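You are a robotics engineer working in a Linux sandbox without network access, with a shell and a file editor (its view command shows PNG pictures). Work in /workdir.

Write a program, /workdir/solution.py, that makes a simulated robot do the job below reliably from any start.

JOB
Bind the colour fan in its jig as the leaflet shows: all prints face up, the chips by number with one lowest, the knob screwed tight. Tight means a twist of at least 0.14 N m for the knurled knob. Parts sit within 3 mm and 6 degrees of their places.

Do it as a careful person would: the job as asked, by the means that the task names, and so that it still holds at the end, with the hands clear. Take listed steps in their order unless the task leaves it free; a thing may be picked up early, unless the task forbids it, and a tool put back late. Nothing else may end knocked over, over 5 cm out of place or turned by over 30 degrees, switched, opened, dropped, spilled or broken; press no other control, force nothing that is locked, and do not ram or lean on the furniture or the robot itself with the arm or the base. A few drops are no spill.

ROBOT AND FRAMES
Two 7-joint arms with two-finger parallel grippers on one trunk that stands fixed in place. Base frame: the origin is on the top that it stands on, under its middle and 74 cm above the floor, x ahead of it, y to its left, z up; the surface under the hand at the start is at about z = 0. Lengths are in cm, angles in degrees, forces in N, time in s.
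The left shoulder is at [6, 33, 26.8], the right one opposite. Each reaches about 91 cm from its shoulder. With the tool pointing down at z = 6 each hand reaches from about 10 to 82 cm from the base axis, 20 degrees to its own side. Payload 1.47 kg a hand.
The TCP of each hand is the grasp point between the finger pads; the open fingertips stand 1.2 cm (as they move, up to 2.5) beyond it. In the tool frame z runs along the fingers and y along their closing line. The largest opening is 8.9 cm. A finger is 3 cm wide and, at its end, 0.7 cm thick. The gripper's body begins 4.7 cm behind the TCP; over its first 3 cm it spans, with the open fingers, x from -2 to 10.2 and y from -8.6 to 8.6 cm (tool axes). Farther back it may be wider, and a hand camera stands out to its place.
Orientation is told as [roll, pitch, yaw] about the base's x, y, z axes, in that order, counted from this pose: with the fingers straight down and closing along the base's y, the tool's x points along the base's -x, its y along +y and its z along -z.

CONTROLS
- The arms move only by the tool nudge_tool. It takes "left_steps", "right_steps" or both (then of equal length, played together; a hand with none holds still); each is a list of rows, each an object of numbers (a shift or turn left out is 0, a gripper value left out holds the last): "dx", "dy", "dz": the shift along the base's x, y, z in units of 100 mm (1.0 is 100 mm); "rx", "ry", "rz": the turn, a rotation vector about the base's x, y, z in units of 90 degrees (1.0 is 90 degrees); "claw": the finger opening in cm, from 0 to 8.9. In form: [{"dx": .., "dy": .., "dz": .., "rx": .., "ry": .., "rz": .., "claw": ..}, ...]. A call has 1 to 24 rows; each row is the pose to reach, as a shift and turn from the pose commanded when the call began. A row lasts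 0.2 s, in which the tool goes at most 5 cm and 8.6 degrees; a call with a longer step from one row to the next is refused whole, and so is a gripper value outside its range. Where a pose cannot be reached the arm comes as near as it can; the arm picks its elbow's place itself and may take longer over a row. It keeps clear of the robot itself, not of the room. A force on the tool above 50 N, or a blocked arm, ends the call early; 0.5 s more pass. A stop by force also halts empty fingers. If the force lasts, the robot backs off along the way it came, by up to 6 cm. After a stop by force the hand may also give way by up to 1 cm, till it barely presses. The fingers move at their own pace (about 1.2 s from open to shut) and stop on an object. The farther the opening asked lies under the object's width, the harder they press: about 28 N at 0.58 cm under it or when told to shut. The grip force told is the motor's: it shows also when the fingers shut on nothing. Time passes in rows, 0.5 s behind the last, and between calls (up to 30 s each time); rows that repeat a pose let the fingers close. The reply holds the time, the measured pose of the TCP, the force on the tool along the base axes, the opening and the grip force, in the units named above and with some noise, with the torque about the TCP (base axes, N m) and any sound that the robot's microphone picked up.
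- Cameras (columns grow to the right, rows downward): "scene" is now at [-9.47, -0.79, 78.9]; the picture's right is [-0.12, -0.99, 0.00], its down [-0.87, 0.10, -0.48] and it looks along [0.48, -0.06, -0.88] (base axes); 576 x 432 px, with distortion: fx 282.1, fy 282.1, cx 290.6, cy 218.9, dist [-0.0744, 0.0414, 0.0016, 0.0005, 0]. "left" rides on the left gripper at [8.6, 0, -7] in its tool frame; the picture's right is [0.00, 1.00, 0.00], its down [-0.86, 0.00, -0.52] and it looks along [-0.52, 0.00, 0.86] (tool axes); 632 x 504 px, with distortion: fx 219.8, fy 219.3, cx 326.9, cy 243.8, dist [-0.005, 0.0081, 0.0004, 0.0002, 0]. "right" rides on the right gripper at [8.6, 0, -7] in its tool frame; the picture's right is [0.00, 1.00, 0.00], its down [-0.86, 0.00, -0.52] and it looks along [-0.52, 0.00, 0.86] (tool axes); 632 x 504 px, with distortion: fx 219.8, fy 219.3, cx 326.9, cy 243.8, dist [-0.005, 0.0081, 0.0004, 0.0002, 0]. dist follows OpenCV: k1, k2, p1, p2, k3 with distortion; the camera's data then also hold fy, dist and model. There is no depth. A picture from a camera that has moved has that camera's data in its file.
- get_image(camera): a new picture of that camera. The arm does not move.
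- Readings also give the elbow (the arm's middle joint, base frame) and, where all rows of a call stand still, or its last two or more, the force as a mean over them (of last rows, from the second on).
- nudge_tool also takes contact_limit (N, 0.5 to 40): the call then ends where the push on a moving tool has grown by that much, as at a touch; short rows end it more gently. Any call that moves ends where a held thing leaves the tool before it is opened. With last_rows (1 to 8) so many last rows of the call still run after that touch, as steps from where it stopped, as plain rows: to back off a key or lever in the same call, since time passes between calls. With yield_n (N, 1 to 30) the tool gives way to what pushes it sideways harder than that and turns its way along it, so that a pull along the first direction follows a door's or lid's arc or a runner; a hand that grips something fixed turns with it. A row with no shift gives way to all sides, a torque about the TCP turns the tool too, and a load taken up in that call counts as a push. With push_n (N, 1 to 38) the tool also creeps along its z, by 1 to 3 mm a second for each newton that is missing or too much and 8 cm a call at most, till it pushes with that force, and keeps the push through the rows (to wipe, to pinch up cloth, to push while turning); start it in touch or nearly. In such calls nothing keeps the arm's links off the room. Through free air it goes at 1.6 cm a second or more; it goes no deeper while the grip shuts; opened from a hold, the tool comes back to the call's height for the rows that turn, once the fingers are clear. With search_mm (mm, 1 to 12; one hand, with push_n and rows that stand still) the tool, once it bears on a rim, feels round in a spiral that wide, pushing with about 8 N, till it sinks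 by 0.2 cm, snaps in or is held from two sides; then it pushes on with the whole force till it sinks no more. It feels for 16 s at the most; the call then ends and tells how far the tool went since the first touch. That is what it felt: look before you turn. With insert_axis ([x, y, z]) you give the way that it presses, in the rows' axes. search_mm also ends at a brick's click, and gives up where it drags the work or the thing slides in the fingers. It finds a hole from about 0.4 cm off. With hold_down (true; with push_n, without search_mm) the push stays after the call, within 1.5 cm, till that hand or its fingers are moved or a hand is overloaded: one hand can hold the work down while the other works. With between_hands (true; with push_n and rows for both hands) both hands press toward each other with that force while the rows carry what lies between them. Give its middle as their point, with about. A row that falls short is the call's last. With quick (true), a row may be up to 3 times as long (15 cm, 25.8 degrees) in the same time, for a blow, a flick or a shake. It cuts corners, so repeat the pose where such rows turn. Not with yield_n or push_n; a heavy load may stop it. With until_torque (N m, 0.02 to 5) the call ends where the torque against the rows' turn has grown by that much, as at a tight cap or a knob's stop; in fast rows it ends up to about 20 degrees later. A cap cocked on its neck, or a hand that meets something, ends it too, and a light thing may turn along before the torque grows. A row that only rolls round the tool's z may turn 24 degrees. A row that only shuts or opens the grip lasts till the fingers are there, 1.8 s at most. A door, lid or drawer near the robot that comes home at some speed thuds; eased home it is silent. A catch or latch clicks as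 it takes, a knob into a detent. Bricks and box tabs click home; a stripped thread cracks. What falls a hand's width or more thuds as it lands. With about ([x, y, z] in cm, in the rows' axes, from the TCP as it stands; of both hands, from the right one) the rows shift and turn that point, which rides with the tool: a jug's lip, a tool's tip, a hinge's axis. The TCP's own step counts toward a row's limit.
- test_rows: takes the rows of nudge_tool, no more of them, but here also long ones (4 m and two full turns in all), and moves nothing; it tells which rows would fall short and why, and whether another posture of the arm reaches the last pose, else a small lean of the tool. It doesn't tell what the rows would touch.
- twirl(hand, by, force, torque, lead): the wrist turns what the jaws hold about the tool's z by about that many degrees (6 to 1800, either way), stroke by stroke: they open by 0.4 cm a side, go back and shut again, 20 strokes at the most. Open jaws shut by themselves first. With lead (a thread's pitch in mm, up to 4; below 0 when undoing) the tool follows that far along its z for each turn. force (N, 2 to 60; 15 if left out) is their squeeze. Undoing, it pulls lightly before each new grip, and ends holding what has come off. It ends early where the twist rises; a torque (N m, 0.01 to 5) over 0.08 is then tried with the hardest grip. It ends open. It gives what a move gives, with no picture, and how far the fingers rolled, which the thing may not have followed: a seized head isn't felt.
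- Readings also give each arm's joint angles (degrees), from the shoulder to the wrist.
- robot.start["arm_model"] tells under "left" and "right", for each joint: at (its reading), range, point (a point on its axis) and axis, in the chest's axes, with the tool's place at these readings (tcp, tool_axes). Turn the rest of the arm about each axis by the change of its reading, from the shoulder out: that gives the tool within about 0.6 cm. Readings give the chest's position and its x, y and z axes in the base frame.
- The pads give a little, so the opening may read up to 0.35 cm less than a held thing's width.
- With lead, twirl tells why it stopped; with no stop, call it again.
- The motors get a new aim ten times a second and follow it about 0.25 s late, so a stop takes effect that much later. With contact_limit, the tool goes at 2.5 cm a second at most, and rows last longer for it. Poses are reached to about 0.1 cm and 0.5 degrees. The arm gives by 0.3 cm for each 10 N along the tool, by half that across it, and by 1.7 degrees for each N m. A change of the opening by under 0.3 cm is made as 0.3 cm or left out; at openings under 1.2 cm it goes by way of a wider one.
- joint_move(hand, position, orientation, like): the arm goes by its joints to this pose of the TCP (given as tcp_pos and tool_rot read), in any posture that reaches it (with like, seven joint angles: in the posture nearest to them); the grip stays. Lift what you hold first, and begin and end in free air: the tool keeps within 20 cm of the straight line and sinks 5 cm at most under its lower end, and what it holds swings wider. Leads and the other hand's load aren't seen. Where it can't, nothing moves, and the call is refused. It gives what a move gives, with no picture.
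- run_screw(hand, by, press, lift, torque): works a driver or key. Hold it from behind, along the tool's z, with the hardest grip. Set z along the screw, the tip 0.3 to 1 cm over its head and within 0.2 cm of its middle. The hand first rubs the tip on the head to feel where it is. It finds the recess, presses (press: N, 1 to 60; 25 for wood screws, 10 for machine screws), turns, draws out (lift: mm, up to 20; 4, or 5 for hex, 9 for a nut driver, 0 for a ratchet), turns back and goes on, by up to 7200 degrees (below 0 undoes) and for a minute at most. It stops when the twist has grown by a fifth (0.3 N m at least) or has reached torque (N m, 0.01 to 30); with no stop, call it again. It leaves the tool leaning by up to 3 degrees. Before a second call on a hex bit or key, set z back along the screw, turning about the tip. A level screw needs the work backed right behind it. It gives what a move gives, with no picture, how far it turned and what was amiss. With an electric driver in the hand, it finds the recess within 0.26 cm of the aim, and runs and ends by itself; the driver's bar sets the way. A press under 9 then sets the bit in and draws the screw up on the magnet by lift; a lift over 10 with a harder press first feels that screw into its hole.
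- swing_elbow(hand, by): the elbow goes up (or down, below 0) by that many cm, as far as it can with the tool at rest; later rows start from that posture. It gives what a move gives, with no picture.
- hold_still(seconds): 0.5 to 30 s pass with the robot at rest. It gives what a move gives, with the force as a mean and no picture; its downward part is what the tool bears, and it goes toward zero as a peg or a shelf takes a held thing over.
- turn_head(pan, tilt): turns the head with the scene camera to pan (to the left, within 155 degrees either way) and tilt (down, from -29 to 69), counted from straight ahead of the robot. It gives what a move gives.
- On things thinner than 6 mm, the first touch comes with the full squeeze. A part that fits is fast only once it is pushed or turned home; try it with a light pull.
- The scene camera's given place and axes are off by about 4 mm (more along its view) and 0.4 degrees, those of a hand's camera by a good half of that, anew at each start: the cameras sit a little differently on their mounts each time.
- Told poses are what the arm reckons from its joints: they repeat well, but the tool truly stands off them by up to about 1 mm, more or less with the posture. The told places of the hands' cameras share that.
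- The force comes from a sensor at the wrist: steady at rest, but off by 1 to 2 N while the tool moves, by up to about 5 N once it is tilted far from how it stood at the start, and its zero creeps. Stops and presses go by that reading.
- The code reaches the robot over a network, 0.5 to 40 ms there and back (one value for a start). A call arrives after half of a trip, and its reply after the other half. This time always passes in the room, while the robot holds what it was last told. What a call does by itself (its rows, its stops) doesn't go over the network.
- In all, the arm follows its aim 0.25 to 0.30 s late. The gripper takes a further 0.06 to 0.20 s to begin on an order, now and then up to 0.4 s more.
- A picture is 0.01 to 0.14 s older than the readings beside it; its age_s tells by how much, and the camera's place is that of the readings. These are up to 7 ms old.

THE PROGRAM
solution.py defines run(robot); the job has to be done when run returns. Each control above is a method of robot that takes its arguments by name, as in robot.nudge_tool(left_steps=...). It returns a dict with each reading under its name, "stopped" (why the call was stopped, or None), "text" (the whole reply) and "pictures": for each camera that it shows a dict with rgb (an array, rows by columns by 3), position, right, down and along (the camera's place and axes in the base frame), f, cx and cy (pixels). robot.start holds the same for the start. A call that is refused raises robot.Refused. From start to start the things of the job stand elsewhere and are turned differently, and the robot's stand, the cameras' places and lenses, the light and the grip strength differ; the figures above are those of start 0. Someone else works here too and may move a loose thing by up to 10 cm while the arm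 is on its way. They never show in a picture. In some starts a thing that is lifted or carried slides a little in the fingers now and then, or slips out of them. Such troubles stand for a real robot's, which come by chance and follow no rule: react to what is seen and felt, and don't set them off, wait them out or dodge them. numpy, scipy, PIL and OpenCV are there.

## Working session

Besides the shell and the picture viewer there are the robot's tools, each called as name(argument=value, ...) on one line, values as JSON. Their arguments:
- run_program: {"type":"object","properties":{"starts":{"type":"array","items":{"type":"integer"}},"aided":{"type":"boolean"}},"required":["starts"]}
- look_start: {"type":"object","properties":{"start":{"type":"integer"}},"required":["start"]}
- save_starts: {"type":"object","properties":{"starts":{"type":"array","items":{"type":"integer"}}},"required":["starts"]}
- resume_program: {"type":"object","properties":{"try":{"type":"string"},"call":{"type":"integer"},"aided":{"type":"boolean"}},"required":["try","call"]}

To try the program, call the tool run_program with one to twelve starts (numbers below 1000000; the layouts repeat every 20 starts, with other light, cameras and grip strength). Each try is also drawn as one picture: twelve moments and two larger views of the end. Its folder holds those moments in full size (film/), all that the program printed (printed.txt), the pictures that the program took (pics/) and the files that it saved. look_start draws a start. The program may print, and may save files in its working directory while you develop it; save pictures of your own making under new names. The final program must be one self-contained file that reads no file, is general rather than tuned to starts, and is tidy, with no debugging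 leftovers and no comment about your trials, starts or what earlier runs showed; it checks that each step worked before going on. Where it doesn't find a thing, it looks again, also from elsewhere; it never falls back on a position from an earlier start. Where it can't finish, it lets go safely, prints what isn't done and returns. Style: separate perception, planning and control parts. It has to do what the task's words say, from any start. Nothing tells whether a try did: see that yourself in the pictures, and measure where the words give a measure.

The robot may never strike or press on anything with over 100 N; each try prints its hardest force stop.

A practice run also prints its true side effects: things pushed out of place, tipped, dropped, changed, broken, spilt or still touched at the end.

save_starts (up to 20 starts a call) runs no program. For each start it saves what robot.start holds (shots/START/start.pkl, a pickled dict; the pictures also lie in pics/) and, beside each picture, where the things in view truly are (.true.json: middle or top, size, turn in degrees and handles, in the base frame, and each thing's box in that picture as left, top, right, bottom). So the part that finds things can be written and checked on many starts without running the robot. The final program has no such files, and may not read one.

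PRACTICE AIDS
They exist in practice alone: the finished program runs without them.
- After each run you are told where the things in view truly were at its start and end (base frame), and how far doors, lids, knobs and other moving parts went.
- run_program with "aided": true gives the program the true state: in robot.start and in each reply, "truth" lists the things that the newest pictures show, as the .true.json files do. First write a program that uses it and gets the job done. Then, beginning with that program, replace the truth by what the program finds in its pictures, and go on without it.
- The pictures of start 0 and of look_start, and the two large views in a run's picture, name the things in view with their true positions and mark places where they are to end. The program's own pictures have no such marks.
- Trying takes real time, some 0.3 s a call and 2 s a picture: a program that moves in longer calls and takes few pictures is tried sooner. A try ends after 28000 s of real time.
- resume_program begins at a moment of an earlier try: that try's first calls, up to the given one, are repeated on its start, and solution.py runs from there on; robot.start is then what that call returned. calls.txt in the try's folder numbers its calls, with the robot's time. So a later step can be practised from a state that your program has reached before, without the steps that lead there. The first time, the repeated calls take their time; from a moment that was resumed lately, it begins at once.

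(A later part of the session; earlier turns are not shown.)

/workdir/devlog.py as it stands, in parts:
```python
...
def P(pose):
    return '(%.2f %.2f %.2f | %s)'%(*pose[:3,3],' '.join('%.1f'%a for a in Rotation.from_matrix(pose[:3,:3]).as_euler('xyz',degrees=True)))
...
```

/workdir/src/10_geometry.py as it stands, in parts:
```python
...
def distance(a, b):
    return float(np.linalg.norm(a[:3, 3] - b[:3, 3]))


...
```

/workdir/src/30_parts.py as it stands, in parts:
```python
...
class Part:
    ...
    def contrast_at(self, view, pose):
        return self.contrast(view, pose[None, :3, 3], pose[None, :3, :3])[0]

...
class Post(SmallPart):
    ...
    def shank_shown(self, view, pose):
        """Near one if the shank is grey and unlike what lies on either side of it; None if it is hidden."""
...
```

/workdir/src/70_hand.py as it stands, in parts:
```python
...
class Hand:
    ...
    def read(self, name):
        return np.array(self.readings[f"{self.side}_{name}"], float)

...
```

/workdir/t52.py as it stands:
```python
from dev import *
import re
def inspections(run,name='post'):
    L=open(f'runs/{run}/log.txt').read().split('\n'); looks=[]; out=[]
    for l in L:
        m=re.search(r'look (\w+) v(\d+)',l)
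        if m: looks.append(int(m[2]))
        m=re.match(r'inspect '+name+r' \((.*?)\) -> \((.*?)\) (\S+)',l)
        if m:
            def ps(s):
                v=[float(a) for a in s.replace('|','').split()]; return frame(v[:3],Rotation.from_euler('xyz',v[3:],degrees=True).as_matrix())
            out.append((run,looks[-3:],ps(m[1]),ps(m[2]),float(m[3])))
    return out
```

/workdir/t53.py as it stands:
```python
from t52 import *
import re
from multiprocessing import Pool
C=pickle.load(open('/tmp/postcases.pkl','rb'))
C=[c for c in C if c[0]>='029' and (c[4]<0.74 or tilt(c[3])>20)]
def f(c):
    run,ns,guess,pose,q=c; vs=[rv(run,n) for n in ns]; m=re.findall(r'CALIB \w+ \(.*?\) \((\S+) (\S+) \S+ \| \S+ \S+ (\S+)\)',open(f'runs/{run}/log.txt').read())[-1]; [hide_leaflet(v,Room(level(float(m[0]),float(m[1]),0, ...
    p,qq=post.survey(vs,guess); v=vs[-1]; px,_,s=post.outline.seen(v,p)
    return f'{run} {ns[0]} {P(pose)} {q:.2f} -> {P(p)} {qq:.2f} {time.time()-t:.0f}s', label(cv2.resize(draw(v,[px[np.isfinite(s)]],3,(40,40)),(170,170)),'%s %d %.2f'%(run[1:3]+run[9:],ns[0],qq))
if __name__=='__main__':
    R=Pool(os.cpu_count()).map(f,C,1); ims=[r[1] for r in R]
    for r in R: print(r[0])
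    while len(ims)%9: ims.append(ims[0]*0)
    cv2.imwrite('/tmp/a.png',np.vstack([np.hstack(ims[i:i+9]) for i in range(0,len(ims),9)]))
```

View /tmp/a.png

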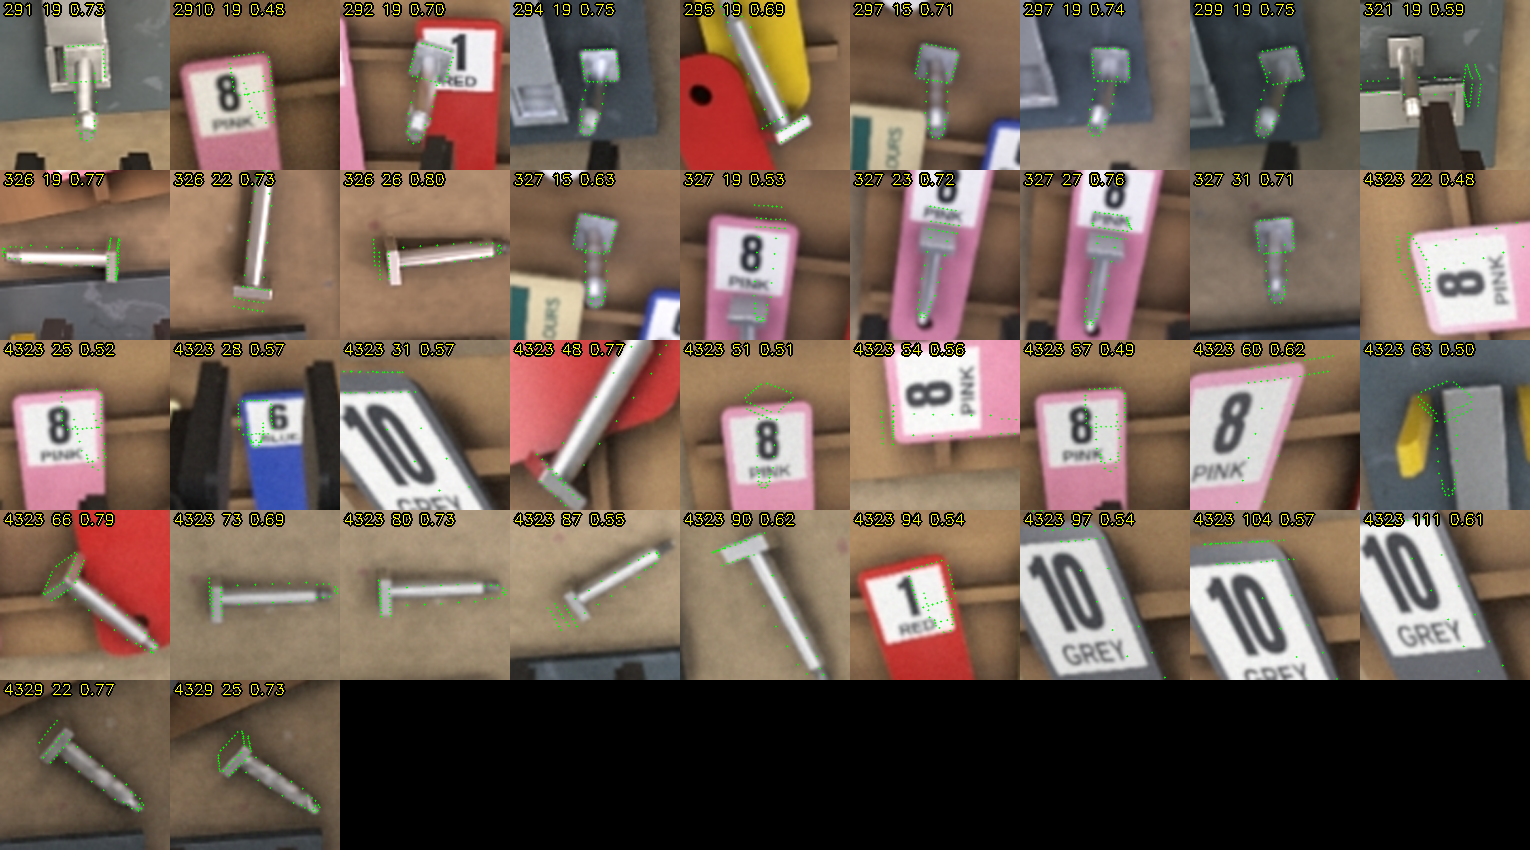

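```bash
cd /workdir && python3 - <<'E'
s=open('/workdir/t53.py').read()
s=s.replace("def f(c):","C=[c for c in C if (c[0]=='043_start23' and c[1][0] in (28,31,54,60,104,111,87,90,73,48)) or c[0]=='032_start1']\ndef f(c):")
s=s.replace("return f'{run} {ns[0]} {P(pose)} {q:.2f} -> {P(p)} {qq:.2f} {time.time()-t:.0f}s'","return f'{run} {ns[0]} {P(p)} {qq:.2f} d {distance(p,guess):.0f} {np.array([post.contrast_at(v,p) for v in vs])} {[post.shank_shown(v,p) for v in vs]}'")
open('/workdir/t57.py','w').write(s)
E
OMP_NUM_THREADS=1 OPENBLAS_NUM_THREADS=1 python3 t57.py
```

```text
032_start1 19 (19.78 2.80 2.04 | 89.3 -1.1 85.6) 0.59 d 6 [0.16 0.14 0.09] [1.0, 1.0, 1.0]
043_start23 28 (33.94 -27.30 2.86 | 120.2 2.2 -94.8) 0.57 d 7 [0.13 0.18 0.24] [1.0, 1.0, None]
043_start23 31 (49.59 -7.61 0.75 | 139.9 68.3 -44.5) 0.57 d 25 [0.06 0.08 0.15] [None, 1.0, 0.9173547625541687]
043_start23 48 (28.01 -13.27 2.76 | 92.0 63.4 -46.9) 0.77 d 10 [0.2  0.3  0.22] [1.0, 1.0, 1.0]
043_start23 54 (35.18 -7.65 2.38 | -105.6 83.3 67.8) 0.56 d 4 [0.14 0.17 0.17] [1.0, 1.0, 1.0]
043_start23 60 (34.75 -10.29 1.83 | 89.2 20.9 -88.9) 0.62 d 17 [0.2  0.13 0.26] [1.0, None, 1.0]
043_start23 73 (44.21 3.94 0.81 | -120.7 82.8 146.0) 0.69 d 1 [0.16 0.27 0.21] [1.0, 1.0, 1.0]
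043_start23 87 (41.12 4.99 1.29 | 101.2 -53.5 19.7) 0.55 d 3 [0.38 0.27 0.37] [1.0, 1.0, 1.0]
043_start23 90 (41.83 4.28 1.51 | 167.9 79.7 102.9) 0.62 d 13 [0.52 0.29 0.67] [1.0, 0.9644585251808167, 1.0]
043_start23 104 (49.54 -8.46 0.62 | 139.9 69.7 -43.8) 0.57 d 19 [0.11 0.07 0.15] [None, 1.0, 1.0]
043_start23 111 (49.26 -9.07 1.73 | 106.3 20.7 -84.8) 0.61 d 18 [0.16 0.1  0.14] [None, 1.0, 1.0]
```

```bash
cd /workdir && wc -l src/*.py && cat build.sh && grep -n "class Post" -A 150 src/30_parts.py src/35_knob.py | head -260
```

```text
    84 src/00_head.py
   100 src/10_geometry.py
   329 src/20_view.py
   459 src/30_parts.py
   110 src/35_knob.py
    81 src/50_arm.py
   372 src/55_plan.py
   147 src/70_hand.py
   462 src/80_job.py
  2144 total
#!/bin/bash
# build.sh final | build.sh [extra files]
cd /workdir
if [ "$1" = final ]; then cat src/*.py | grep -v '#dev$' > solution.py
else cat src/*.py devlog.py "$@" > solution.py; fi
python3 -m py_compile solution.py
src/30_parts.py:375:class Post(SmallPart):
src/30_parts.py-376-    """Pose: under the middle of the head, z along the shank."""
src/30_parts.py-377-
src/30_parts.py-378-    name, colour, base = "post", STEEL, 0.0
src/30_parts.py-379-    rests = RACK_TOP, TABLE_TOP
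src/30_parts.py-380-    sure, look_height = 0.58, 11.0
src/30_parts.py-381-    falls = [(0, (3.5, 3.5, 1.0, 5, 5, 1)), (93, (4.0, 4.0, 1.0, 10, 1, 120))]
src/30_parts.py-382-    outline = (Outline.rectangle(-0.8, 0.8, -0.8, 0.8, POST_HEAD_HEIGHT, POST_HEAD_HEIGHT, (7, 7)).with_feet()
src/30_parts.py-383-               + Outline.flanks(1.2, 4.2, POST_WIDTH / 2, 5) + Outline.flanks(4.65, 5.2, 0.28, 3)
src/30_parts.py-384-               + Outline.arc(0, 0, POST_LENGTH, 0.2, 0, 6))
src/30_parts.py-385-    hull = np.vstack([box((-0.8, 0.8), (-0.8, 0.8), (0, POST_HEAD_HEIGHT)), ring(0.25, POST_LENGTH, 4)])
src/30_parts.py-386-    bare = np.vstack([box((0,), (0,), np.linspace(1.2, 5.1, 7)), box((-0.55, 0.55), (0,), (0.2,))])
src/30_parts.py-387-    beside = [*(box((x,), (0,), (2, 3, 4, 5)) for x in (-0.8, 0.8)),
src/30_parts.py-388-              np.array([(0, 0, 6.3), (0, 0, -1.2), (-1.4, 0, 0.2), (1.4, 0, 0.2)])]
src/30_parts.py-389-    pattern = Pattern(3.2, 3.2, 0.15, WOOD, [(patch(-0.8, 0.8, -0.8, 0.8), STEEL)], coolness)
src/30_parts.py-390-    lying = Pattern(7.0, 2.8, 0.15, WOOD,
src/30_parts.py-391-                    [(patch(-2.75, 2.75, -0.3, 0.3), PAPER), (patch(-2.75, -2.35, -0.8, 0.8), PAPER)])
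src/30_parts.py-392-
src/30_parts.py-393-    def contrast(self, view, places, turns):
src/30_parts.py-394-        """The shank's sides are where the camera sees them."""
src/30_parts.py-395-        axes = turns[..., 2]
src/30_parts.py-396-        across = unit(np.cross(axes, places - view.eye))
src/30_parts.py-397-        return super().contrast(view, places, np.stack([across, np.cross(axes, across), axes], -1))
src/30_parts.py-398-
src/30_parts.py-399-    def likeness(self, view, pose):
src/30_parts.py-400-        return ramp(self.contrast_at(view, pose), 0.03, 0.08)
src/30_parts.py-401-
src/30_parts.py-402-    def steel_on_wood(self, view, pose):
src/30_parts.py-403-        """How clearly steel shows at the head and at the tip, with wood around the head."""
src/30_parts.py-404-        head = view.colours(apply(pose, box((-0.6, 0.6), (-0.6, 0.6), (POST_HEAD_HEIGHT,))))
src/30_parts.py-405-        tip = view.colours(apply(pose, np.outer(np.linspace(4.6, 5.4, 5), UP)))
src/30_parts.py-406-        around = view.colours(apply(pose, ring(1.7)))
src/30_parts.py-407-        if len(head) < 2 or len(tip) < 3 or len(around) < 6:
src/30_parts.py-408-            return 0.0
src/30_parts.py-409-        ground = np.percentile(blueness(around), 60)
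src/30_parts.py-410-        return (ramp(np.median(blueness(head)) / ground, 1.0, 1.2) * ramp(np.median(blueness(tip)) / ground, 1.0, 1.2)
src/30_parts.py-411-                * wood_around(view, pose, 1.7))
src/30_parts.py-412-
src/30_parts.py-413-    def shank_shown(self, view, pose):
src/30_parts.py-414-        """Near one if the shank is grey and unlike what lies on either side of it; None if it is hidden."""
src/30_parts.py-415-        across = np.outer(np.linspace(-0.9, 0.9, 13), unit(np.cross(pose[:3, 2], pose[:3, 3] - view.eye)))
src/30_parts.py-416-        pixels = view.project(apply(pose, np.outer(np.linspace(0.9, 4.2, 8), UP))[:, None] + across)
src/30_parts.py-417-        cuts = view.sample(pixels)[view.shows(pixels).all(1)]
src/30_parts.py-418-        if len(cuts) < 3:
src/30_parts.py-419-            return None
src/30_parts.py-420-        left, core, right = (tone(part).mean(1) for part in (cuts[:, :2], cuts[:, 4:9], cuts[:, 11:]))
src/30_parts.py-421-        ridge = np.minimum(np.linalg.norm(core - left, axis=-1), np.linalg.norm(core - right, axis=-1))
src/30_parts.py-422-        return ramp(np.median(ridge), 0.1, 0.2) * ramp(np.median(np.ptp(core, axis=-1)), 0.28, 0.2)
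src/30_parts.py-423-
src/30_parts.py-424-    def fit(self, views, pose, spread, tries=1):
src/30_parts.py-425-        return fit_pose(views, self.outline, pose, spread, (4, 3, 2, 2), tries, enough=0.8)
src/30_parts.py-426-
src/30_parts.py-427-    def judged(self, views, pose, spread, tries):
src/30_parts.py-428-        """Little shows of a lying post's head, so its shank has to stand out in the pictures."""
src/30_parts.py-429-        pose, quality = super().judged(views, pose, spread, tries)
src/30_parts.py-430-        if tilt(pose) > 45:
src/30_parts.py-431-            shown = [share for share in (self.shank_shown(view, pose) for view in views) if share is not None]
src/30_parts.py-432-            quality *= 1.12 * min(shown) if len(shown) > len(views) / 2 else 0.0
src/30_parts.py-433-        return pose, quality
src/30_parts.py-434-
src/30_parts.py-435-    def settle(self, views, pose):
src/30_parts.py-436-        """The head may be turned any way about the shank."""
src/30_parts.py-437-        pose = best_of(self.fit(views, pose @ level(0, 0, 0, turn), (0.2, 0.2, 0.3, 4, 4, 8), 3)
src/30_parts.py-438-                       for turn in (0, 22, 45, 67))[0]
src/30_parts.py-439-        return self.judged(views, pose, (0.15, 0.15, 0.25, 3, 3, 8), 8)
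src/30_parts.py-440-
src/30_parts.py-441-    def find(self, view, rest):
src/30_parts.py-442-        fits = [self.fit([view], raised(guess, rest), (0.15, 0.15, 0, 0, 0, 8), 3)
src/30_parts.py-443-                for guess in self.pattern.search(view, rest + POST_HEAD_HEIGHT, range(0, 90, 15), 12)]
src/30_parts.py-444-        found = [(pose, quality * self.steel_on_wood(view, pose)) for pose, quality in fits]
src/30_parts.py-445-        for guess in self.lying.search(view, rest + 0.6, range(0, 360, 6), 3):
src/30_parts.py-446-            found.append(self.refit([view], guess @ frame((-POST_LENGTH / 2, 0, 0.2), spin(y=97))))
src/30_parts.py-447-        return found
src/30_parts.py-448-
src/30_parts.py-449-    def in_hand(self, view, pose):
src/30_parts.py-450-        """The shank may roll as it is gripped, so the head is first turned till its near wall shows sharpest.
src/30_parts.py-451-        The two edges of that wall lie close together, so the search then keeps near each guess."""
src/30_parts.py-452-        def sharpness(turned):
src/30_parts.py-453-            wall = view.flatten(turned @ level(0, 0, 0.2), np.arange(0.4, 1.11, 0.04), np.arange(-0.6, 0.61, 0.05))[0]
src/30_parts.py-454-            return np.sum(np.diff(wall.mean((1, 2))) ** 2)
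src/30_parts.py-455-        pose = max((pose @ level(0, 0, 0, turn) for turn in np.arange(-45, 45, 0.5)), key=sharpness)
src/30_parts.py-456-        return fit_pose([view], self.outline, pose, (0.12, 0.03, 0.03, 0.5, 1.5, 1), (2, 2, 1.5), 8, enough=0.85,
src/30_parts.py-457-                        judge=lambda fitted: 1 - 0.6 * distance(fitted, pose))
src/30_parts.py-458-
src/30_parts.py-459-
```

```bash
cd /workdir && diff -u src_bak36/80_job.py src/80_job.py; for f in 00_head 10_geometry 20_view 30_parts 35_knob 50_arm 55_plan 70_hand; do diff -u src_bak36/$f.py src/$f.py; done
```

```text
--- src_bak36/80_job.py	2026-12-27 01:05:15.614741025 +0000
+++ src/80_job.py	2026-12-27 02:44:55.086326324 +0000
@@ -87,7 +87,10 @@
         """A picture with the TCP at a point and the camera toward the first yaw that can be had."""
         for hand, yaw, lean in product(hands or self.hands_for(point), yaws, (0, 15)):
             if self.travel(hand, [frame(point, tool_axes(yaw, lean))], hand.opening):
-                return hand.look()
+                view = hand.look()
+                if self.trail:
+                    hide_leaflet(view, self.room.leaflet)
+                return view
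         return None
 
     # ---- finding things ----
--- src_bak36/30_parts.py	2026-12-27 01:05:15.615075379 +0000
+++ src/30_parts.py	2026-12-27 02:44:55.085337226 +0000
@@ -43,6 +43,12 @@
     return rest if abs(rest - height) < reach else height
 
 
+def hide_leaflet(view, pose):
+    """Leaves the leaflet, with its drawings of the parts, out of a picture."""
+    for y, z in product(range(-22, 26, 4), range(0, 32, 4)):
+        view.cover(apply(pose, box((0,), (y, y + 4), (z, z + 4))))
+
+
 class Jig:
     """Pose: on the table under the middle of the plate, x toward the guides."""
 
@@ -381,6 +387,8 @@
     beside = [*(box((x,), (0,), (2, 3, 4, 5)) for x in (-0.8, 0.8)),
               np.array([(0, 0, 6.3), (0, 0, -1.2), (-1.4, 0, 0.2), (1.4, 0, 0.2)])]
     pattern = Pattern(3.2, 3.2, 0.15, WOOD, [(patch(-0.8, 0.8, -0.8, 0.8), STEEL)], coolness)
+    lying = Pattern(7.0, 2.8, 0.15, WOOD,
+                    [(patch(-2.75, 2.75, -0.3, 0.3), PAPER), (patch(-2.75, -2.35, -0.8, 0.8), PAPER)])
 
     def contrast(self, view, places, turns):
         """The shank's sides are where the camera sees them."""
@@ -402,9 +410,28 @@
         return (ramp(np.median(blueness(head)) / ground, 1.0, 1.2) * ramp(np.median(blueness(tip)) / ground, 1.0, 1.2)
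                 * wood_around(view, pose, 1.7))
 
+    def shank_shown(self, view, pose):
+        """Near one if the shank is grey and unlike what lies on either side of it; None if it is hidden."""
+        across = np.outer(np.linspace(-0.9, 0.9, 13), unit(np.cross(pose[:3, 2], pose[:3, 3] - view.eye)))
+        pixels = view.project(apply(pose, np.outer(np.linspace(0.9, 4.2, 8), UP))[:, None] + across)
+        cuts = view.sample(pixels)[view.shows(pixels).all(1)]
+        if len(cuts) < 3:
+            return None
+        left, core, right = (tone(part).mean(1) for part in (cuts[:, :2], cuts[:, 4:9], cuts[:, 11:]))
+        ridge = np.minimum(np.linalg.norm(core - left, axis=-1), np.linalg.norm(core - right, axis=-1))
+        return ramp(np.median(ridge), 0.1, 0.2) * ramp(np.median(np.ptp(core, axis=-1)), 0.28, 0.2)
+
     def fit(self, views, pose, spread, tries=1):
         return fit_pose(views, self.outline, pose, spread, (4, 3, 2, 2), tries, enough=0.8)
 
+    def judged(self, views, pose, spread, tries):
+        """Little shows of a lying post's head, so its shank has to stand out in the pictures."""
+        pose, quality = super().judged(views, pose, spread, tries)
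+        if tilt(pose) > 45:
+            shown = [share for share in (self.shank_shown(view, pose) for view in views) if share is not None]
+            quality *= 1.12 * min(shown) if len(shown) > len(views) / 2 else 0.0
+        return pose, quality
+
     def settle(self, views, pose):
         """The head may be turned any way about the shank."""
         pose = best_of(self.fit(views, pose @ level(0, 0, 0, turn), (0.2, 0.2, 0.3, 4, 4, 8), 3)
@@ -414,7 +441,10 @@
     def find(self, view, rest):
         fits = [self.fit([view], raised(guess, rest), (0.15, 0.15, 0, 0, 0, 8), 3)
                 for guess in self.pattern.search(view, rest + POST_HEAD_HEIGHT, range(0, 90, 15), 12)]
-        return [(pose, quality * self.steel_on_wood(view, pose)) for pose, quality in fits]
+        found = [(pose, quality * self.steel_on_wood(view, pose)) for pose, quality in fits]
+        for guess in self.lying.search(view, rest + 0.6, range(0, 360, 6), 3):
+            found.append(self.refit([view], guess @ frame((-POST_LENGTH / 2, 0, 0.2), spin(y=97))))
+        return found
 
     def in_hand(self, view, pose):
         """The shank may roll as it is gripped, so the head is first turned till its near wall shows sharpest.
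--- src_bak36/55_plan.py	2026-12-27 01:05:15.614904037 +0000
+++ src/55_plan.py	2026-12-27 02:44:55.086572346 +0000
@@ -119,7 +119,7 @@
         routes += [] if free_side is None else [[3 * free_side]]
         if x < 10 and abs(y) < 10:
             lane = max(abs(y), 5.0)
-            out = [(lane - abs(y)) * outward, (12 - x) * ahead, (3.5 - lane) * outward]
+            out = [(lane - abs(y)) * outward, (13.4 - x) * ahead, (3.5 - lane) * outward]
             return [out, out[:2], [-6 * ahead], *routes, [(8 - abs(y)) * outward]]
         return routes + [[-3 * outward], [3 * outward], [-3 * ahead], [3 * ahead]]
 
--- src_bak36/70_hand.py	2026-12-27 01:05:15.615200248 +0000
+++ src/70_hand.py	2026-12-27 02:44:55.087164878 +0000
@@ -106,10 +106,10 @@
         """Draws the fingertips along, bearing on what is under them, until something holds them up."""
         self.bear()
         for shift in shifts:
-            count = int(np.ceil(np.linalg.norm(shift) / 7 - 0.02))
+            count = int(np.ceil(np.linalg.norm(shift) / 4.4 - 0.02))
             for _ in range(count):
                 goal = shifted(self.pose, shift / count)
-                if self.move(goal, stride=0.32, push_n=DRAG_FORCE, contact_limit=DRAG_LIMIT):
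+                if self.move(goal, stride=0.2, push_n=DRAG_FORCE, contact_limit=DRAG_LIMIT):
                     return
 
     def swing_to(self, pose, angles):
```

```bash
cd /workdir && cat src/00_head.py && cat src/80_job.py
```

```text
"""Binds the colour fan: post, back cover, chips 1 to 12, title cover, washer, knob."""

from contextlib import suppress
from functools import cached_property
from itertools import chain, combinations, product

import cv2
import numpy as np
from scipy.optimize import least_squares
from scipy.spatial.transform import Rotation

# All lengths are in cm, angles in degrees.

# The gripper: openings, and how far the fingertips then stand beyond the TCP.
FINGER_ARC = ((0.0, 2.0, 3.6, 5.0, 6.0, 7.0, 8.9), (2.48, 2.53, 2.47, 2.31, 2.13, 1.9, 1.26))
PAD_WIDTH, PAD_TIP = 3.0, 2.5

# Heights of what a part can rest on.
TABLE_TOP, PLATE_TOP, RACK_TOP, WASHER_REST, RAIL_TOP = 0.0, 1.0, 1.2, 1.9, 2.0

# The jig, from the middle of its plate with x toward the guides.
POCKET_X, POCKET_FLOOR, BED_TOP, GUIDE_TOP = -4.25, 1.5, 2.0, 6.0
STRIP_X, LEAFLET_X = -0.25, 20.5

# The parts.
STRIP_WIDTH, STRIP_HOLE_X, CHIP_THICKNESS, COVER_THICKNESS = 3.6, -4.0, 0.24, 0.3
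POST_HEAD_HEIGHT, POST_WIDTH, POST_SHOULDER, POST_LENGTH = 0.4, 0.8, 4.4, 5.5
WASHER_WIDTH, WASHER_THICKNESS, HOLE_WIDTH = 2.2, 0.4, 0.9
KNOB_WIDTH, KNOB_HEIGHT, THREAD_PITCH_MM = 2.4, 1.35, 1.25
POST_TOP = POCKET_FLOOR + POST_LENGTH

# Heights of the TCP on its way and of the underside of what it carries; limits of the arms.
TRAVEL_HEIGHT, CARRY_HEIGHT = 14.0, 7.8
JOINT_SLACK, LEFT_LIMIT, TRESPASS_LIMIT, TRUNK_RADIUS = 6.0, 51.0, 17.0, 11.0

# The places (ahead of the jig and to either side of it) from which the table is searched.
OVERVIEWS = ((-3, 21), (6, 25), (9, 0), (11, 14), (-7, 12), (-7, 33), (13, 36), (3, 45))

# The twist (N m) that the knob is tightened with; 0.14 counts as tight.
KNOB_TWIST = 0.2

# How often a part is handled before the job is given up.
ATTEMPTS = 24

# The push (N) on a part that is dragged, the pull at which that ends, and the push on one that hangs on the post.
DRAG_FORCE, DRAG_LIMIT, TAMP_FORCE = 4.0, 16.0, 6.0

# The change of colour per pixel that makes a clear edge; how much larger a strip looks than it is.
EDGE_STRENGTH, EDGE_BLOOM = 4.0, 0.035

WOOD, STEEL, PAPER, INK = (130, 104, 78), (165, 163, 163), (228, 228, 228), (45, 46, 48)
CREAM, STRIPE_GREEN, PLATE_BLUE = (232, 220, 178), (60, 102, 92), (92, 103, 112)
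CHIP_COLOURS = ((173, 55, 52), (210, 114, 55), (221, 187, 46), (62, 116, 68), (48, 132, 139), (58, 80, 164),
                (91, 62, 132), (214, 141, 169), (112, 80, 62), (89, 91, 98), (166, 169, 178), (217, 219, 223))

# The numbers on the chips' labels, in cells of 0.15 cm.
NUMBERS = """
......++.... ....++++.... ....+++..... .....++++... ...++++++... .....++.....
....+##+.... ...+####+... ...+####+... ....+###+... ...#####+... ...+####+...
....###+.... ...###+##... ...##+##+... ....+###+... ...##++++... ...##++##...
....+##+.... ...##++##... ...##.+##... ....####+... ...##+...... ...##+.#+...
.....+#+.... ...##++##... .....+##+... ....#+##+... ...#####.... ...##+......
.....+##.... ......+#+... .....+##.... ...+#+##+... ...##+##+... ...##+##+...
.....+##.... .....+##+... .....+##+... ...+#.##+... ...++.+##... ...######...
.....+##.... .....##+.... ......+#+... ...##.##+... ......+##... ...##++##...
.....+##.... ....+#+..... ...##.+##... ...##+##+... ...##.+##... ...##++##...
.....+#+.... ...+##+..... ...##.+#+... ..+######... ...##++##... ...##++##...
.....+#+.... ...#####+... ...#####+... ...+++##+... ...#####+... ...#####+...
.....+#+.... ...######... ...+###+.... ......+#+... ...+####.... ...+####+...
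...++++++... .....++..... .....++..... ..++...+++.. ...+++..++.. ..++...++...
...######... ...+####+... ....####+... .+##+.####+. ..+##+.+##.. .+##..####+.
...+++###... ...##+###... ...+##+#+... +###++##+##. .+###++###.. +###++##+##.
......##+... ...##.+##... ...##+.##... ++##+##+.##. .++##+++##.. ++##++#+.##+
.....+##.... ...##++#+... ...##+.##... ..##+##+.##. ...##+.+##.. ..##++#+.##+
.....##+.... ...+####+... ...##++##... ..##+##+.##. ...##+.+##.. ..##+...+##.
.....##+.... ...#####+... ...+#####... ..##+##+.##. ...##+.+##.. ..##....##+.
....+##..... ...##.+##... ....+++##... ..##+##+.##. ...##+.+##.. ..##...+##..
....##+..... ...##.+##... .......##... ..##+##+.##. ...##+.+##.. ..##..+##...
....##+..... ...##++##... ...+#++##... ..##+##+.##. ...##+.+##.. ..##+.##+...
...+##+..... ...#####+... ...+####+... ..##++#####. ...##+.+##.. ..##.+##+++.
...+##...... ....####.... ....####.... ..##+.+###+. ...##+.+##.. ..##.+#####+
"""


# =============================================================================
# Control: the job
# =============================================================================

class Job:
    """Takes the steps in order, each with a check and with further attempts.

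    `busy` is the hand that is not parked. `trail` lists where the part at hand was seen or let go.
    `blocked` lists the tool's poses at which something kept a finger from getting beside it, and
    `free_side` points away from the last such thing.
    """

    def __init__(self, robot):
        self.robot = robot
        self.readings = dict(robot.start)
        self.left, self.right = (Hand(robot, side, self.readings) for side in ("left", "right"))
        self.steps = assembly_steps()
        self.done = 0
        self.room = None
        self.busy = None
        self.overviews = {}
        self.trail = []
        self.blocked = []
        self.free_side = None

    def run(self):
        self.prepare()
        for step in self.steps[self.done:]:
            log('=========', step.part.name); checkpoint(self)  #dev
            self.install(step)
            self.room.add(step)
            self.done += 1

    def prepare(self):
        self.room = Room(self.find_jig())
        self.park(self.left)
        for hand, side in ((self.right, -1), (self.left, 1)):
            self.calibrate(hand)
            for x, y in OVERVIEWS[:2]:
                self.overview(x, y * side)

    # ---- moving about ----

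    def hands_for(self, point):
        """The hands that may go to a point, the nearer first."""
        aside = point[1] - self.room.jig[1, 3]
        hands = (self.left, self.right) if aside > 4 else (self.right, self.left)
        return hands if abs(aside) < 12 else hands[:1]

    def park(self, hand):
        side = 1 if hand is self.left else -1
        for ahead in (3, 7):
            pose = frame(self.room.jig[:3, 3] + (ahead, 31 * side, 16), tool_axes(0))
            if self.swing(hand, pose, self.room.posture_for(hand.arm, [pose], hand.opening)):
                self.busy = None
                return
        raise Mishap(f"the {hand.side} hand has no way to its resting place")

    def swing(self, hand, pose, angles):
        """Takes an empty hand to a pose by way of the posture above it; tells whether there was a way."""
        if angles is None:
            return False
        hand.go(aloft(hand.pose))
        try:
            if not self.room.swing_is_clear(hand.arm, hand.angles, angles, hand.opening):
                back = [shifted(aloft(end), (-6, 0, 10)) for end in (hand.pose, pose)]
                hand.go(back[0])
                hand.swing_to(back[1], hand.arm.approach(angles, back[1], 6)[0])
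            hand.swing_to(aloft(pose), angles)
        except Refusal:
            return False
        hand.go(pose)
        return True

    def travel(self, hand, way, opening, above=0.0):
        """Brings a hand over the first pose of a way that its arm can go on with; tells whether it could."""
        angles = self.room.posture_for(hand.arm, way, opening)
        if angles is None:
            return False
        if self.busy not in (None, hand):
            self.park(self.busy)
        self.busy = hand
        hand.set_opening(opening)
        return self.swing(hand, shifted(way[0], above * UP), angles)

    def look_from(self, point, yaws, hands=None):
        """A picture with the TCP at a point and the camera toward the first yaw that can be had."""
        for hand, yaw, lean in product(hands or self.hands_for(point), yaws, (0, 15)):
            if self.travel(hand, [frame(point, tool_axes(yaw, lean))], hand.opening):
                view = hand.look()
                if self.trail:
                    hide_leaflet(view, self.room.leaflet)
                return view
        return None

    # ---- finding things ----

    def find_jig(self):
        def pictures():
            yield from (View(self.readings["pictures"][camera]) for camera in ("right", "left", "scene"))
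            for hand, x, y in ((self.left, 30, 24), (self.right, 28, -8), (self.right, 22, -20), (self.left, 24, 16)):
                pose = frame((x, y, 30), tool_axes(0))
                hand.swing_to(pose, hand.arm.posture(pose, 30 if hand is self.left else 0))
                yield hand.look()
        for view in pictures():
            pose, quality = best_of(Jig().find(view))
            log('jig', pose, quality)  #dev
            if quality > 0.75:
                return pose
        raise Mishap("the jig is not to be seen")

    def calibrate(self, hand):
        """Learns from the empty jig how the hand's camera sits, and where the jig is for this arm."""
        jig, views = self.room.jig, []
        for yaw, x, height in ((0, 0, 20), (0, -1, 11), (65, -2, 12), (-65, -2, 12), (0, -4, 9.5)):
            views.append(self.look_at_jig(hand, jig @ level(x, 0, height, yaw)))
            if len(views) == 1:
                jig, _ = Jig().fit(views, jig, doubt=0.6, tries=12)
        hand.mount, hand.jig, quality = Jig().calibrate(views, jig)
        log('CALIB', hand.side, hand.mount, hand.jig, quality)  #dev
        if quality < 0.6:
            raise Mishap(f"the {hand.side} camera does not make out the jig")
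        self.room = Room(hand.jig)

    def realign(self):
        """Finds the jig anew, for it stands loose and may have been pushed."""
        hand = self.busy or self.right
        views = [self.look_at_jig(hand, hand.jig @ level(0, 0, 16, yaw)) for yaw in (65, -65, 0)]
        pose, quality = Jig().refind(list(filter(None, views)), hand.jig)
        log('realign', inverse(hand.jig) @ pose, quality)  #dev
        ends = level(POCKET_X, 0, 0), level(-POCKET_X, 0, 0)
        if quality > 0.65 and max(distance(pose @ end, hand.jig @ end) for end in ends) > 0.08:
            shift = pose @ inverse(hand.jig)
            for owner in (self.left, self.right, self.room):
                owner.jig = shift @ owner.jig

    def look_at_jig(self, hand, station):
        return self.look_from(station[:3, 3], yaws_near(heading(station), 20), [hand])

    def overview(self, x, y):
        """A picture from over a place (from the jig), which is kept for the search of later parts."""
        view = self.look_from(apply(self.room.jig, (x, y, 17)), yaws_near(0, 90))
        if view is not None:
            self.overviews[x, y] = view
        return view

    def guesses(self, part):
        """Poses at which a part may be, the likeliest first, each with whether it is plainly seen there."""
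        for pose in self.trail[:-4:-1]:
            yield pose, False
        places = [(x, y * side) for x, y in OVERVIEWS for side in ((-1, 1) if y else (1,))]
        at_hand = [] if self.trail else list(self.overviews.values())
        for views in chain([at_hand], ([self.overview(*place)] for place in places)):
            doubtful = []
            for rest, view in product(part.rests, filter(None, views)):
                pose, quality = best_of(part.find(view, rest))
                log('locate', part.name, view.number, pose, quality)  #dev
                if quality > 0.7:
                    yield pose, rest == RAIL_TOP and not self.trail
                elif quality > part.likely:
                    doubtful.append((pose, quality))
            if doubtful:
                yield best_of(doubtful)[0], False
        grid = [self.room.jig @ level(x, y, RAIL_TOP) for x, y in product((3, -5, 12), range(-40, 41, 8))]
        centre = self.trail[-1] if self.trail else self.room.jig
        for pose in sorted(grid, key=lambda pose: distance(pose, centre)):
            yield pose, False

    def locate(self, part):
        """How a part lies. Only one that is plainly seen on its rails needs no closer look."""
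        searched = []
        for guess, plain in self.guesses(part):
            if plain:
                return guess
            if all(distance(guess, other) > 3 for other in searched):
                searched.append(guess)
                pose, quality = self.inspect(part, guess)
                aside = distance(pose, raised(guess, pose[2, 3])) > 3.5
                if quality > 0.7 * part.likely and (aside or self.room.front(pose) != self.room.front(guess)):
                    again = self.inspect(part, pose)
                    pose, quality = again if again[1] > min(quality, part.sure) else (pose, quality)
                if quality > part.sure:
                    return pose
        raise Unfinished(f"the {part.name} is not to be found")

    def inspect(self, part, guess):
        """The pose of a part near a guess, by pictures from several sides, and its quality."""
        point = np.r_[guess[:2, 3], np.clip(guess[2, 3], RACK_TOP, BED_TOP + 3) + part.look_height]
        views = []
        for side in (70, -70, 0):
            yaws = [yaw for yaw in yaws_near(self.room.front(guess) + side, 35)
                    if all(abs(wrapped(yaw - heading(view.tool))) > 20 for view in views)]
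            views += filter(None, [self.look_from(point, yaws)])
        if not views:
            return guess, 0.0
        pose, quality = part.survey(views, guess)
        log('inspect', part.name, guess, '->', pose, quality)  #dev
        return part.bedded(views, pose, self.room.rests(part, pose)), quality

    # ---- one step ----

    def install(self, step):
        """Looks at the part before each attempt, and handles it until it lies in its place."""
        self.trail, self.blocked, pose, tried = [], [], None, []
        self.left.seeks_brass = self.right.seeks_brass = isinstance(step, KnobStep)
        for attempt in range(ATTEMPTS):
            try:
                if attempt:
                    self.realign()
                before, pose = pose, self.locate(step.part)
                self.trail.append(pose)
                if before is not None and (distance(before, pose) > 1.5 or abs(tilt(before) - tilt(pose)) > 30):
                    self.blocked, tried = [], []
                if step.drops_home and step.is_home(self.room.jig, pose) or self.handle(step, pose, tried):
                    return
            except Mishap as mishap:
                print(f"{step.part.name}: {mishap}")
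                log('MISHAP', step.part.name, str(mishap))  #dev
                self.recover(step)
        raise Unfinished(f"the {step.part.name} could not be put in place")

    def handle(self, step, pose, tried):
        """Uses the first means that fits, and tells whether that has put the part in its place.

        `tried` lists the means used since the part last moved; the more they are, the later one is begun with.
        A part that lies too close to something is dragged away from that first, but one on a shaky stack last.
        """
        choices = [self.tamp, self.put_in]
        if not step.is_on_post(self.room.jig, pose):
            choices += [self.turn, self.drag]
        if not self.room.is_shaky(step.part, pose):
            choices = rolled(choices, len(tried) if self.free_side is None else -1)
        for means in choices:
            tried.append(means)
            if means(step, pose, tried.count(means) - 1):
                return means == self.put_in
            tried.pop()
        self.blocked = []
        raise Mishap("the hands cannot get at it")

    def recover(self, step):
        """Frees the busy hand, and notes where its part is to be looked for."""
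        hand = self.busy
        if hand is None or hand.held is None:
            return
        with suppress(Mishap):
            if hand.holds():
                self.put_back(step, hand)
        pose, hand.held = hand.pose @ hand.held, None
        seat = step.place(hand.jig, step.seat)
        behind = between(pose, hand.taken_at, 3 / max(distance(pose, hand.taken_at), 3))
        self.trail.append(seat if distance(raised(pose, 0), raised(seat, 0)) < 1 else raised(behind, RAIL_TOP))
        hand.set_opening(max(hand.opening, step.width + 1.2))

    def put_back(self, step, hand):
        """Lowers what the hand holds to where it was taken."""
        above = shifted(hand.taken_at @ inverse(hand.held), UP)
        hand.move(*self.way(step, hand, above))
        hand.press(shifted(above, -1.3 * UP))

    def way(self, step, hand, goal):
        return self.room.way(hand.arm, hand.pose, goal, apply(hand.held, step.part.hull), step.opening)

    def fetch(self, step, hand, pose, take, leave):
        """Takes the part with the tool at `take`, if the arm can go on to `leave`; tells whether it can."""
        width = step.width_in(take, pose)
        opening = opening_for(width)
        if any(is_same_grip(take, other) for other in self.blocked):
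            return False
        if not all(self.room.is_clear(tool, opening) for tool in (take, leave)):
            return False
        way = self.room.way(hand.arm, take, leave, apply(inverse(take) @ pose, step.part.hull), step.opening)
        if not self.travel(hand, [take, *way], opening, 4.5):
            return False
        log('fetch', hand.side, pose, 'take', take, 'leave', leave)  #dev
        # Of a strip that is taken by its faces, the camera would see no more than the edge.
        correction = self.confirm(step, hand, pose) if width > COVER_THICKNESS + 0.1 else np.eye(4)
        self.take(step, hand, correction @ pose, correction @ take)
        return True

    def confirm(self, step, hand, pose):
        """Looks from just over the part; returns how far it lies off the pose."""
        fitted, quality = step.part.refit([hand.look()], pose)
        log('confirm', step.part.name, pose, '->', fitted, quality)  #dev
        if quality < step.part.likely:
            raise Mishap("it is not where it was seen")
        return level(*fitted[:2, 3], 0, turn_between(pose, fitted)[2]) @ level(*-pose[:2, 3], 0)

    def put_in(self, step, pose, attempt):
        """Takes the part to its place, if it lies fit for that; tells whether it did."""
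        for hand, (variant, grip) in product(self.hands_for(pose[:3, 3]), step.grasps(pose, self.room, attempt)):
            if self.fetch(step, hand, variant, variant @ grip, step.place(hand.jig, step.seat + 0.6) @ grip):
                if isinstance(step, KnobStep):
                    self.unscrew(step, hand)
                self.insert(step, hand)
                self.trail.append(step.place(hand.jig, step.seat))
                if isinstance(step, KnobStep):
                    self.tighten(hand)
                self.check(step, hand)
                return True
        return False

    def turn(self, step, pose, attempt):
        """Puts the part down at a free spot so that it lies better, if it can be taken; tells whether it did."""
        for (take, leave), hand in product(step.transfers(pose, self.room, attempt), self.hands_for(pose[:3, 3])):
            if self.fetch(step, hand, pose, take, leave):
                hand.go(*self.way(step, hand, shifted(leave, UP)))
                hand.press(shifted(leave, -0.4 * UP))
                self.trail.append(hand.pose @ hand.held)
                hand.release(step.opening)
                hand.go(shifted(hand.pose, 5 * UP))
                return True
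        return False

    def drag(self, step, pose, attempt):
        """Slides the part with the fingertips to where it may be taken; tells whether it did."""
        slides, self.free_side = rolled(step.slides(pose, self.room, self.free_side), attempt), None
        choices = [(route, press) for route, presses in slides for press in presses]
        for (route, press), hand in product(choices, self.hands_for(pose[:3, 3])):
            way = [shifted(press, shift) for shift in np.cumsum([np.zeros(3), *route], 0)]
            if self.travel(hand, way, 0.0, np.ptp(apply(pose, step.part.hull)[:, 2]) + 0.5):
                log('drag', hand.side, press, np.array(route)[:, :2])  #dev
                hand.press(shifted(press, -0.5 * UP), stride=0.15)
                hand.draw(route)
                self.trail.append(shifted(pose, (hand.pose[:3, 3] - press[:3, 3]) * (0.8, 0.8, 0)))
                hand.go(shifted(hand.pose, 3 * UP))
                hand.set_opening(step.opening)
                return True
        return False

    def tamp(self, step, pose, attempt):
        """Pushes a part that hangs on the post down, with a fingertip on either side; tells whether it did."""
        if not step.hangs(self.room.jig, pose):
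            return False
        for hand, yaw in product((self.right, self.left), rolled((0, 180), attempt)):
            low = hand.jig @ pinch((POCKET_X, 0, step.seat + step.part.base), yaw)
            above = shifted(low, UP * (POST_TOP + 1 - fingertip_height(low)))
            if self.travel(hand, [above], POST_WIDTH + 0.7):
                log('tamp', hand.side, low)  #dev
                hand.press(low, stride=0.25, force=TAMP_FORCE)
                self.trail.append(step.place(hand.jig, step.seat))
                hand.go(above)
                hand.set_opening(step.opening)
                return True
        return False

    def take(self, step, hand, pose, tool):
        """Goes down around a part and grips it. The fingertips sink as they shut: if they have met
        the ground, that presses them on it, and keeps them from riding up over a thin part."""
        self.free_side = None
        hand.go(shifted(tool, UP * max(1.6, RAIL_TOP + 0.8 - fingertip_height(tool))))
        touched = hand.press(tool, stride=0.2)
        if hand.pose[2, 3] < tool[2, 3] + 0.5 and hand.grip(pose, step.width_in(tool, pose)):
            return
        if touched:
            self.blocked.append(tool)
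            self.free_side = None if self.room.is_shaky(step.part, pose) else hand.bear()
        raise Mishap("the fingers did not get hold of it")

    def insert(self, step, hand):
        """Carries the held part over its place and lowers it there."""
        def tool_at(underside, aside=(0, 0)):
            return step.place(hand.jig, underside) @ level(*aside, 0) @ inverse(hand.held)
        self.loosen(step, hand)
        hand.go(*self.way(step, hand, tool_at(step.entry + 0.6)))
        for count, aside in enumerate(step.probes):
            view = self.gauge(step, hand)
            if isinstance(step, PostStep) and count == 0:
                hand.jig = Jig().aim(view, hand.jig)
            if self.lower(step, hand, tool_at(step.entry + 0.35, aside), tool_at(step.seat)[2, 3]):
                return
            early = apply(hand.pose @ hand.held, step.eye)[2] - step.entry
            if early > 0.15:
                # The part has slid down in the fingers.
                hand.held = inverse(hand.pose) @ shifted(hand.pose @ hand.held, -early * UP)
            hand.go(shifted(hand.pose, 0.7 * UP))
            hand.go(tool_at(step.entry + 0.6))
        raise Mishap("it does not go down in its place")

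    def loosen(self, step, hand):
        """Raises the low end of a held part that is on the post: askew, it would take the post along."""
        pose = hand.pose @ hand.held
        if step.drops_home and step.is_on_post(hand.jig, pose):
            top = apply(pose, step.part.hull)[:, 2].max()
            flat = level(*apply(pose, step.eye)[:2], top, heading(pose)) @ level(-step.eye[0], 0, 0)
            hand.move(flat @ inverse(hand.held), stride=0.5)

    def lower(self, step, hand, start, height):
        """Lowers the tool from a pose to a height; tells whether the held part went in."""
        hand.go(start)
        eye = apply(hand.held, step.eye)
        start = shifted(hand.pose, apply(start, eye) - apply(hand.pose, eye))
        low = raised(start, height)
        low = shifted(low, UP * max(0.0, self.room.stack_top + 0.1 - fingertip_height(low)))
        if not self.room.is_clear(low, hand.opening):
            raise Mishap("it has slid too far in the fingers")
        entered = raised(start, max(low[2, 3], start[2, 3] - 1.8))
        if not hand.press(start, entered) and entered[2, 3] > low[2, 3]:
            hand.press(low, stride=0.3, force=7)
        log('insert', 'underside', apply(hand.pose, eye)[2], 'short', hand.pose[2, 3] - low[2, 3], inverse(hand.jig @ level(POCKET_X, 0, 0)) @ hand.pose @ hand.held @ level(POCKET_X - step.x, 0, 0))  #dev
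        return hand.pose[2, 3] < low[2, 3] + 0.2 or apply(hand.pose, eye)[2] < step.caught

    def gauge(self, step, hand):
        """Measures how the part sits in the fingers; returns the picture."""
        view = hand.look()
        pose, quality = step.part.in_hand(view, hand.pose @ hand.held)
        log('gauge', inverse(hand.pose @ hand.held) @ pose, quality)  #dev
        if quality < step.part.likely:
            raise Mishap("it is not seen in the fingers")
        hand.held = inverse(hand.pose) @ pose
        return view

    def check(self, step, hand):
        """Lets go, and looks whether the part lies in its place."""
        hand.release(step.opening)
        hand.go(shifted(hand.pose, UP * (POST_TOP + 1.0 - fingertip_height(hand.pose))))
        seat = step.place(hand.jig, step.seat)
        pose, quality = step.part.seated([hand.look()], seat)
        log('check', inverse(seat) @ pose, quality)  #dev
        if quality < step.part.clear or not step.is_home(hand.jig, pose):
            pose, quality = self.inspect(step.part, seat)
        if quality < step.part.likely or not step.is_home(hand.jig, pose):
            raise Mishap("it does not lie in its place")

    # ---- the knob ----

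    def unscrew(self, step, hand):
        """Frees the held knob from the post, if that is where it was taken."""
        if distance(hand.taken_at, step.place(hand.jig, step.seat)) < 1.3:
            hand.call("twirl", hand=hand.side, by=-1800, lead=-THREAD_PITCH_MM, force=30)

    def tighten(self, hand):
        """Screws the knob down until two calls in a row end at the full twist."""
        hand.held, tight = None, 0
        for _ in range(8):
            reply = hand.call("twirl", hand=hand.side, by=720, torque=KNOB_TWIST, lead=THREAD_PITCH_MM, force=15)
            tight = tight + 1 if "torque" in (reply["stopped"] or "") else 0
            if tight == 2:
                return
            hand.go(frame(apply(hand.jig, (POCKET_X, 0, hand.pose[2, 3])), tool_axes(heading(hand.pose))))
        raise Mishap("it does not come tight")

    # ---- the end ----

    def finish(self):
        """Leaves both hands empty and clear of the work."""
        if self.busy is not None:
            self.recover(self.steps[min(self.done, len(self.steps) - 1)])
            self.park(self.busy)


def run(robot):
    job = Job(robot)
    try:
        job.run()
        print("The fan is bound and the knob is tight.")
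    except (Mishap, Unfinished) as trouble:
        print(f"Stopped: {trouble}. Not done: {', '.join(step.part.name for step in job.steps[job.done:])}.")
    try:
        job.finish()
    except Mishap as trouble:
        print(f"The hands could not be parked: {trouble}.")
```

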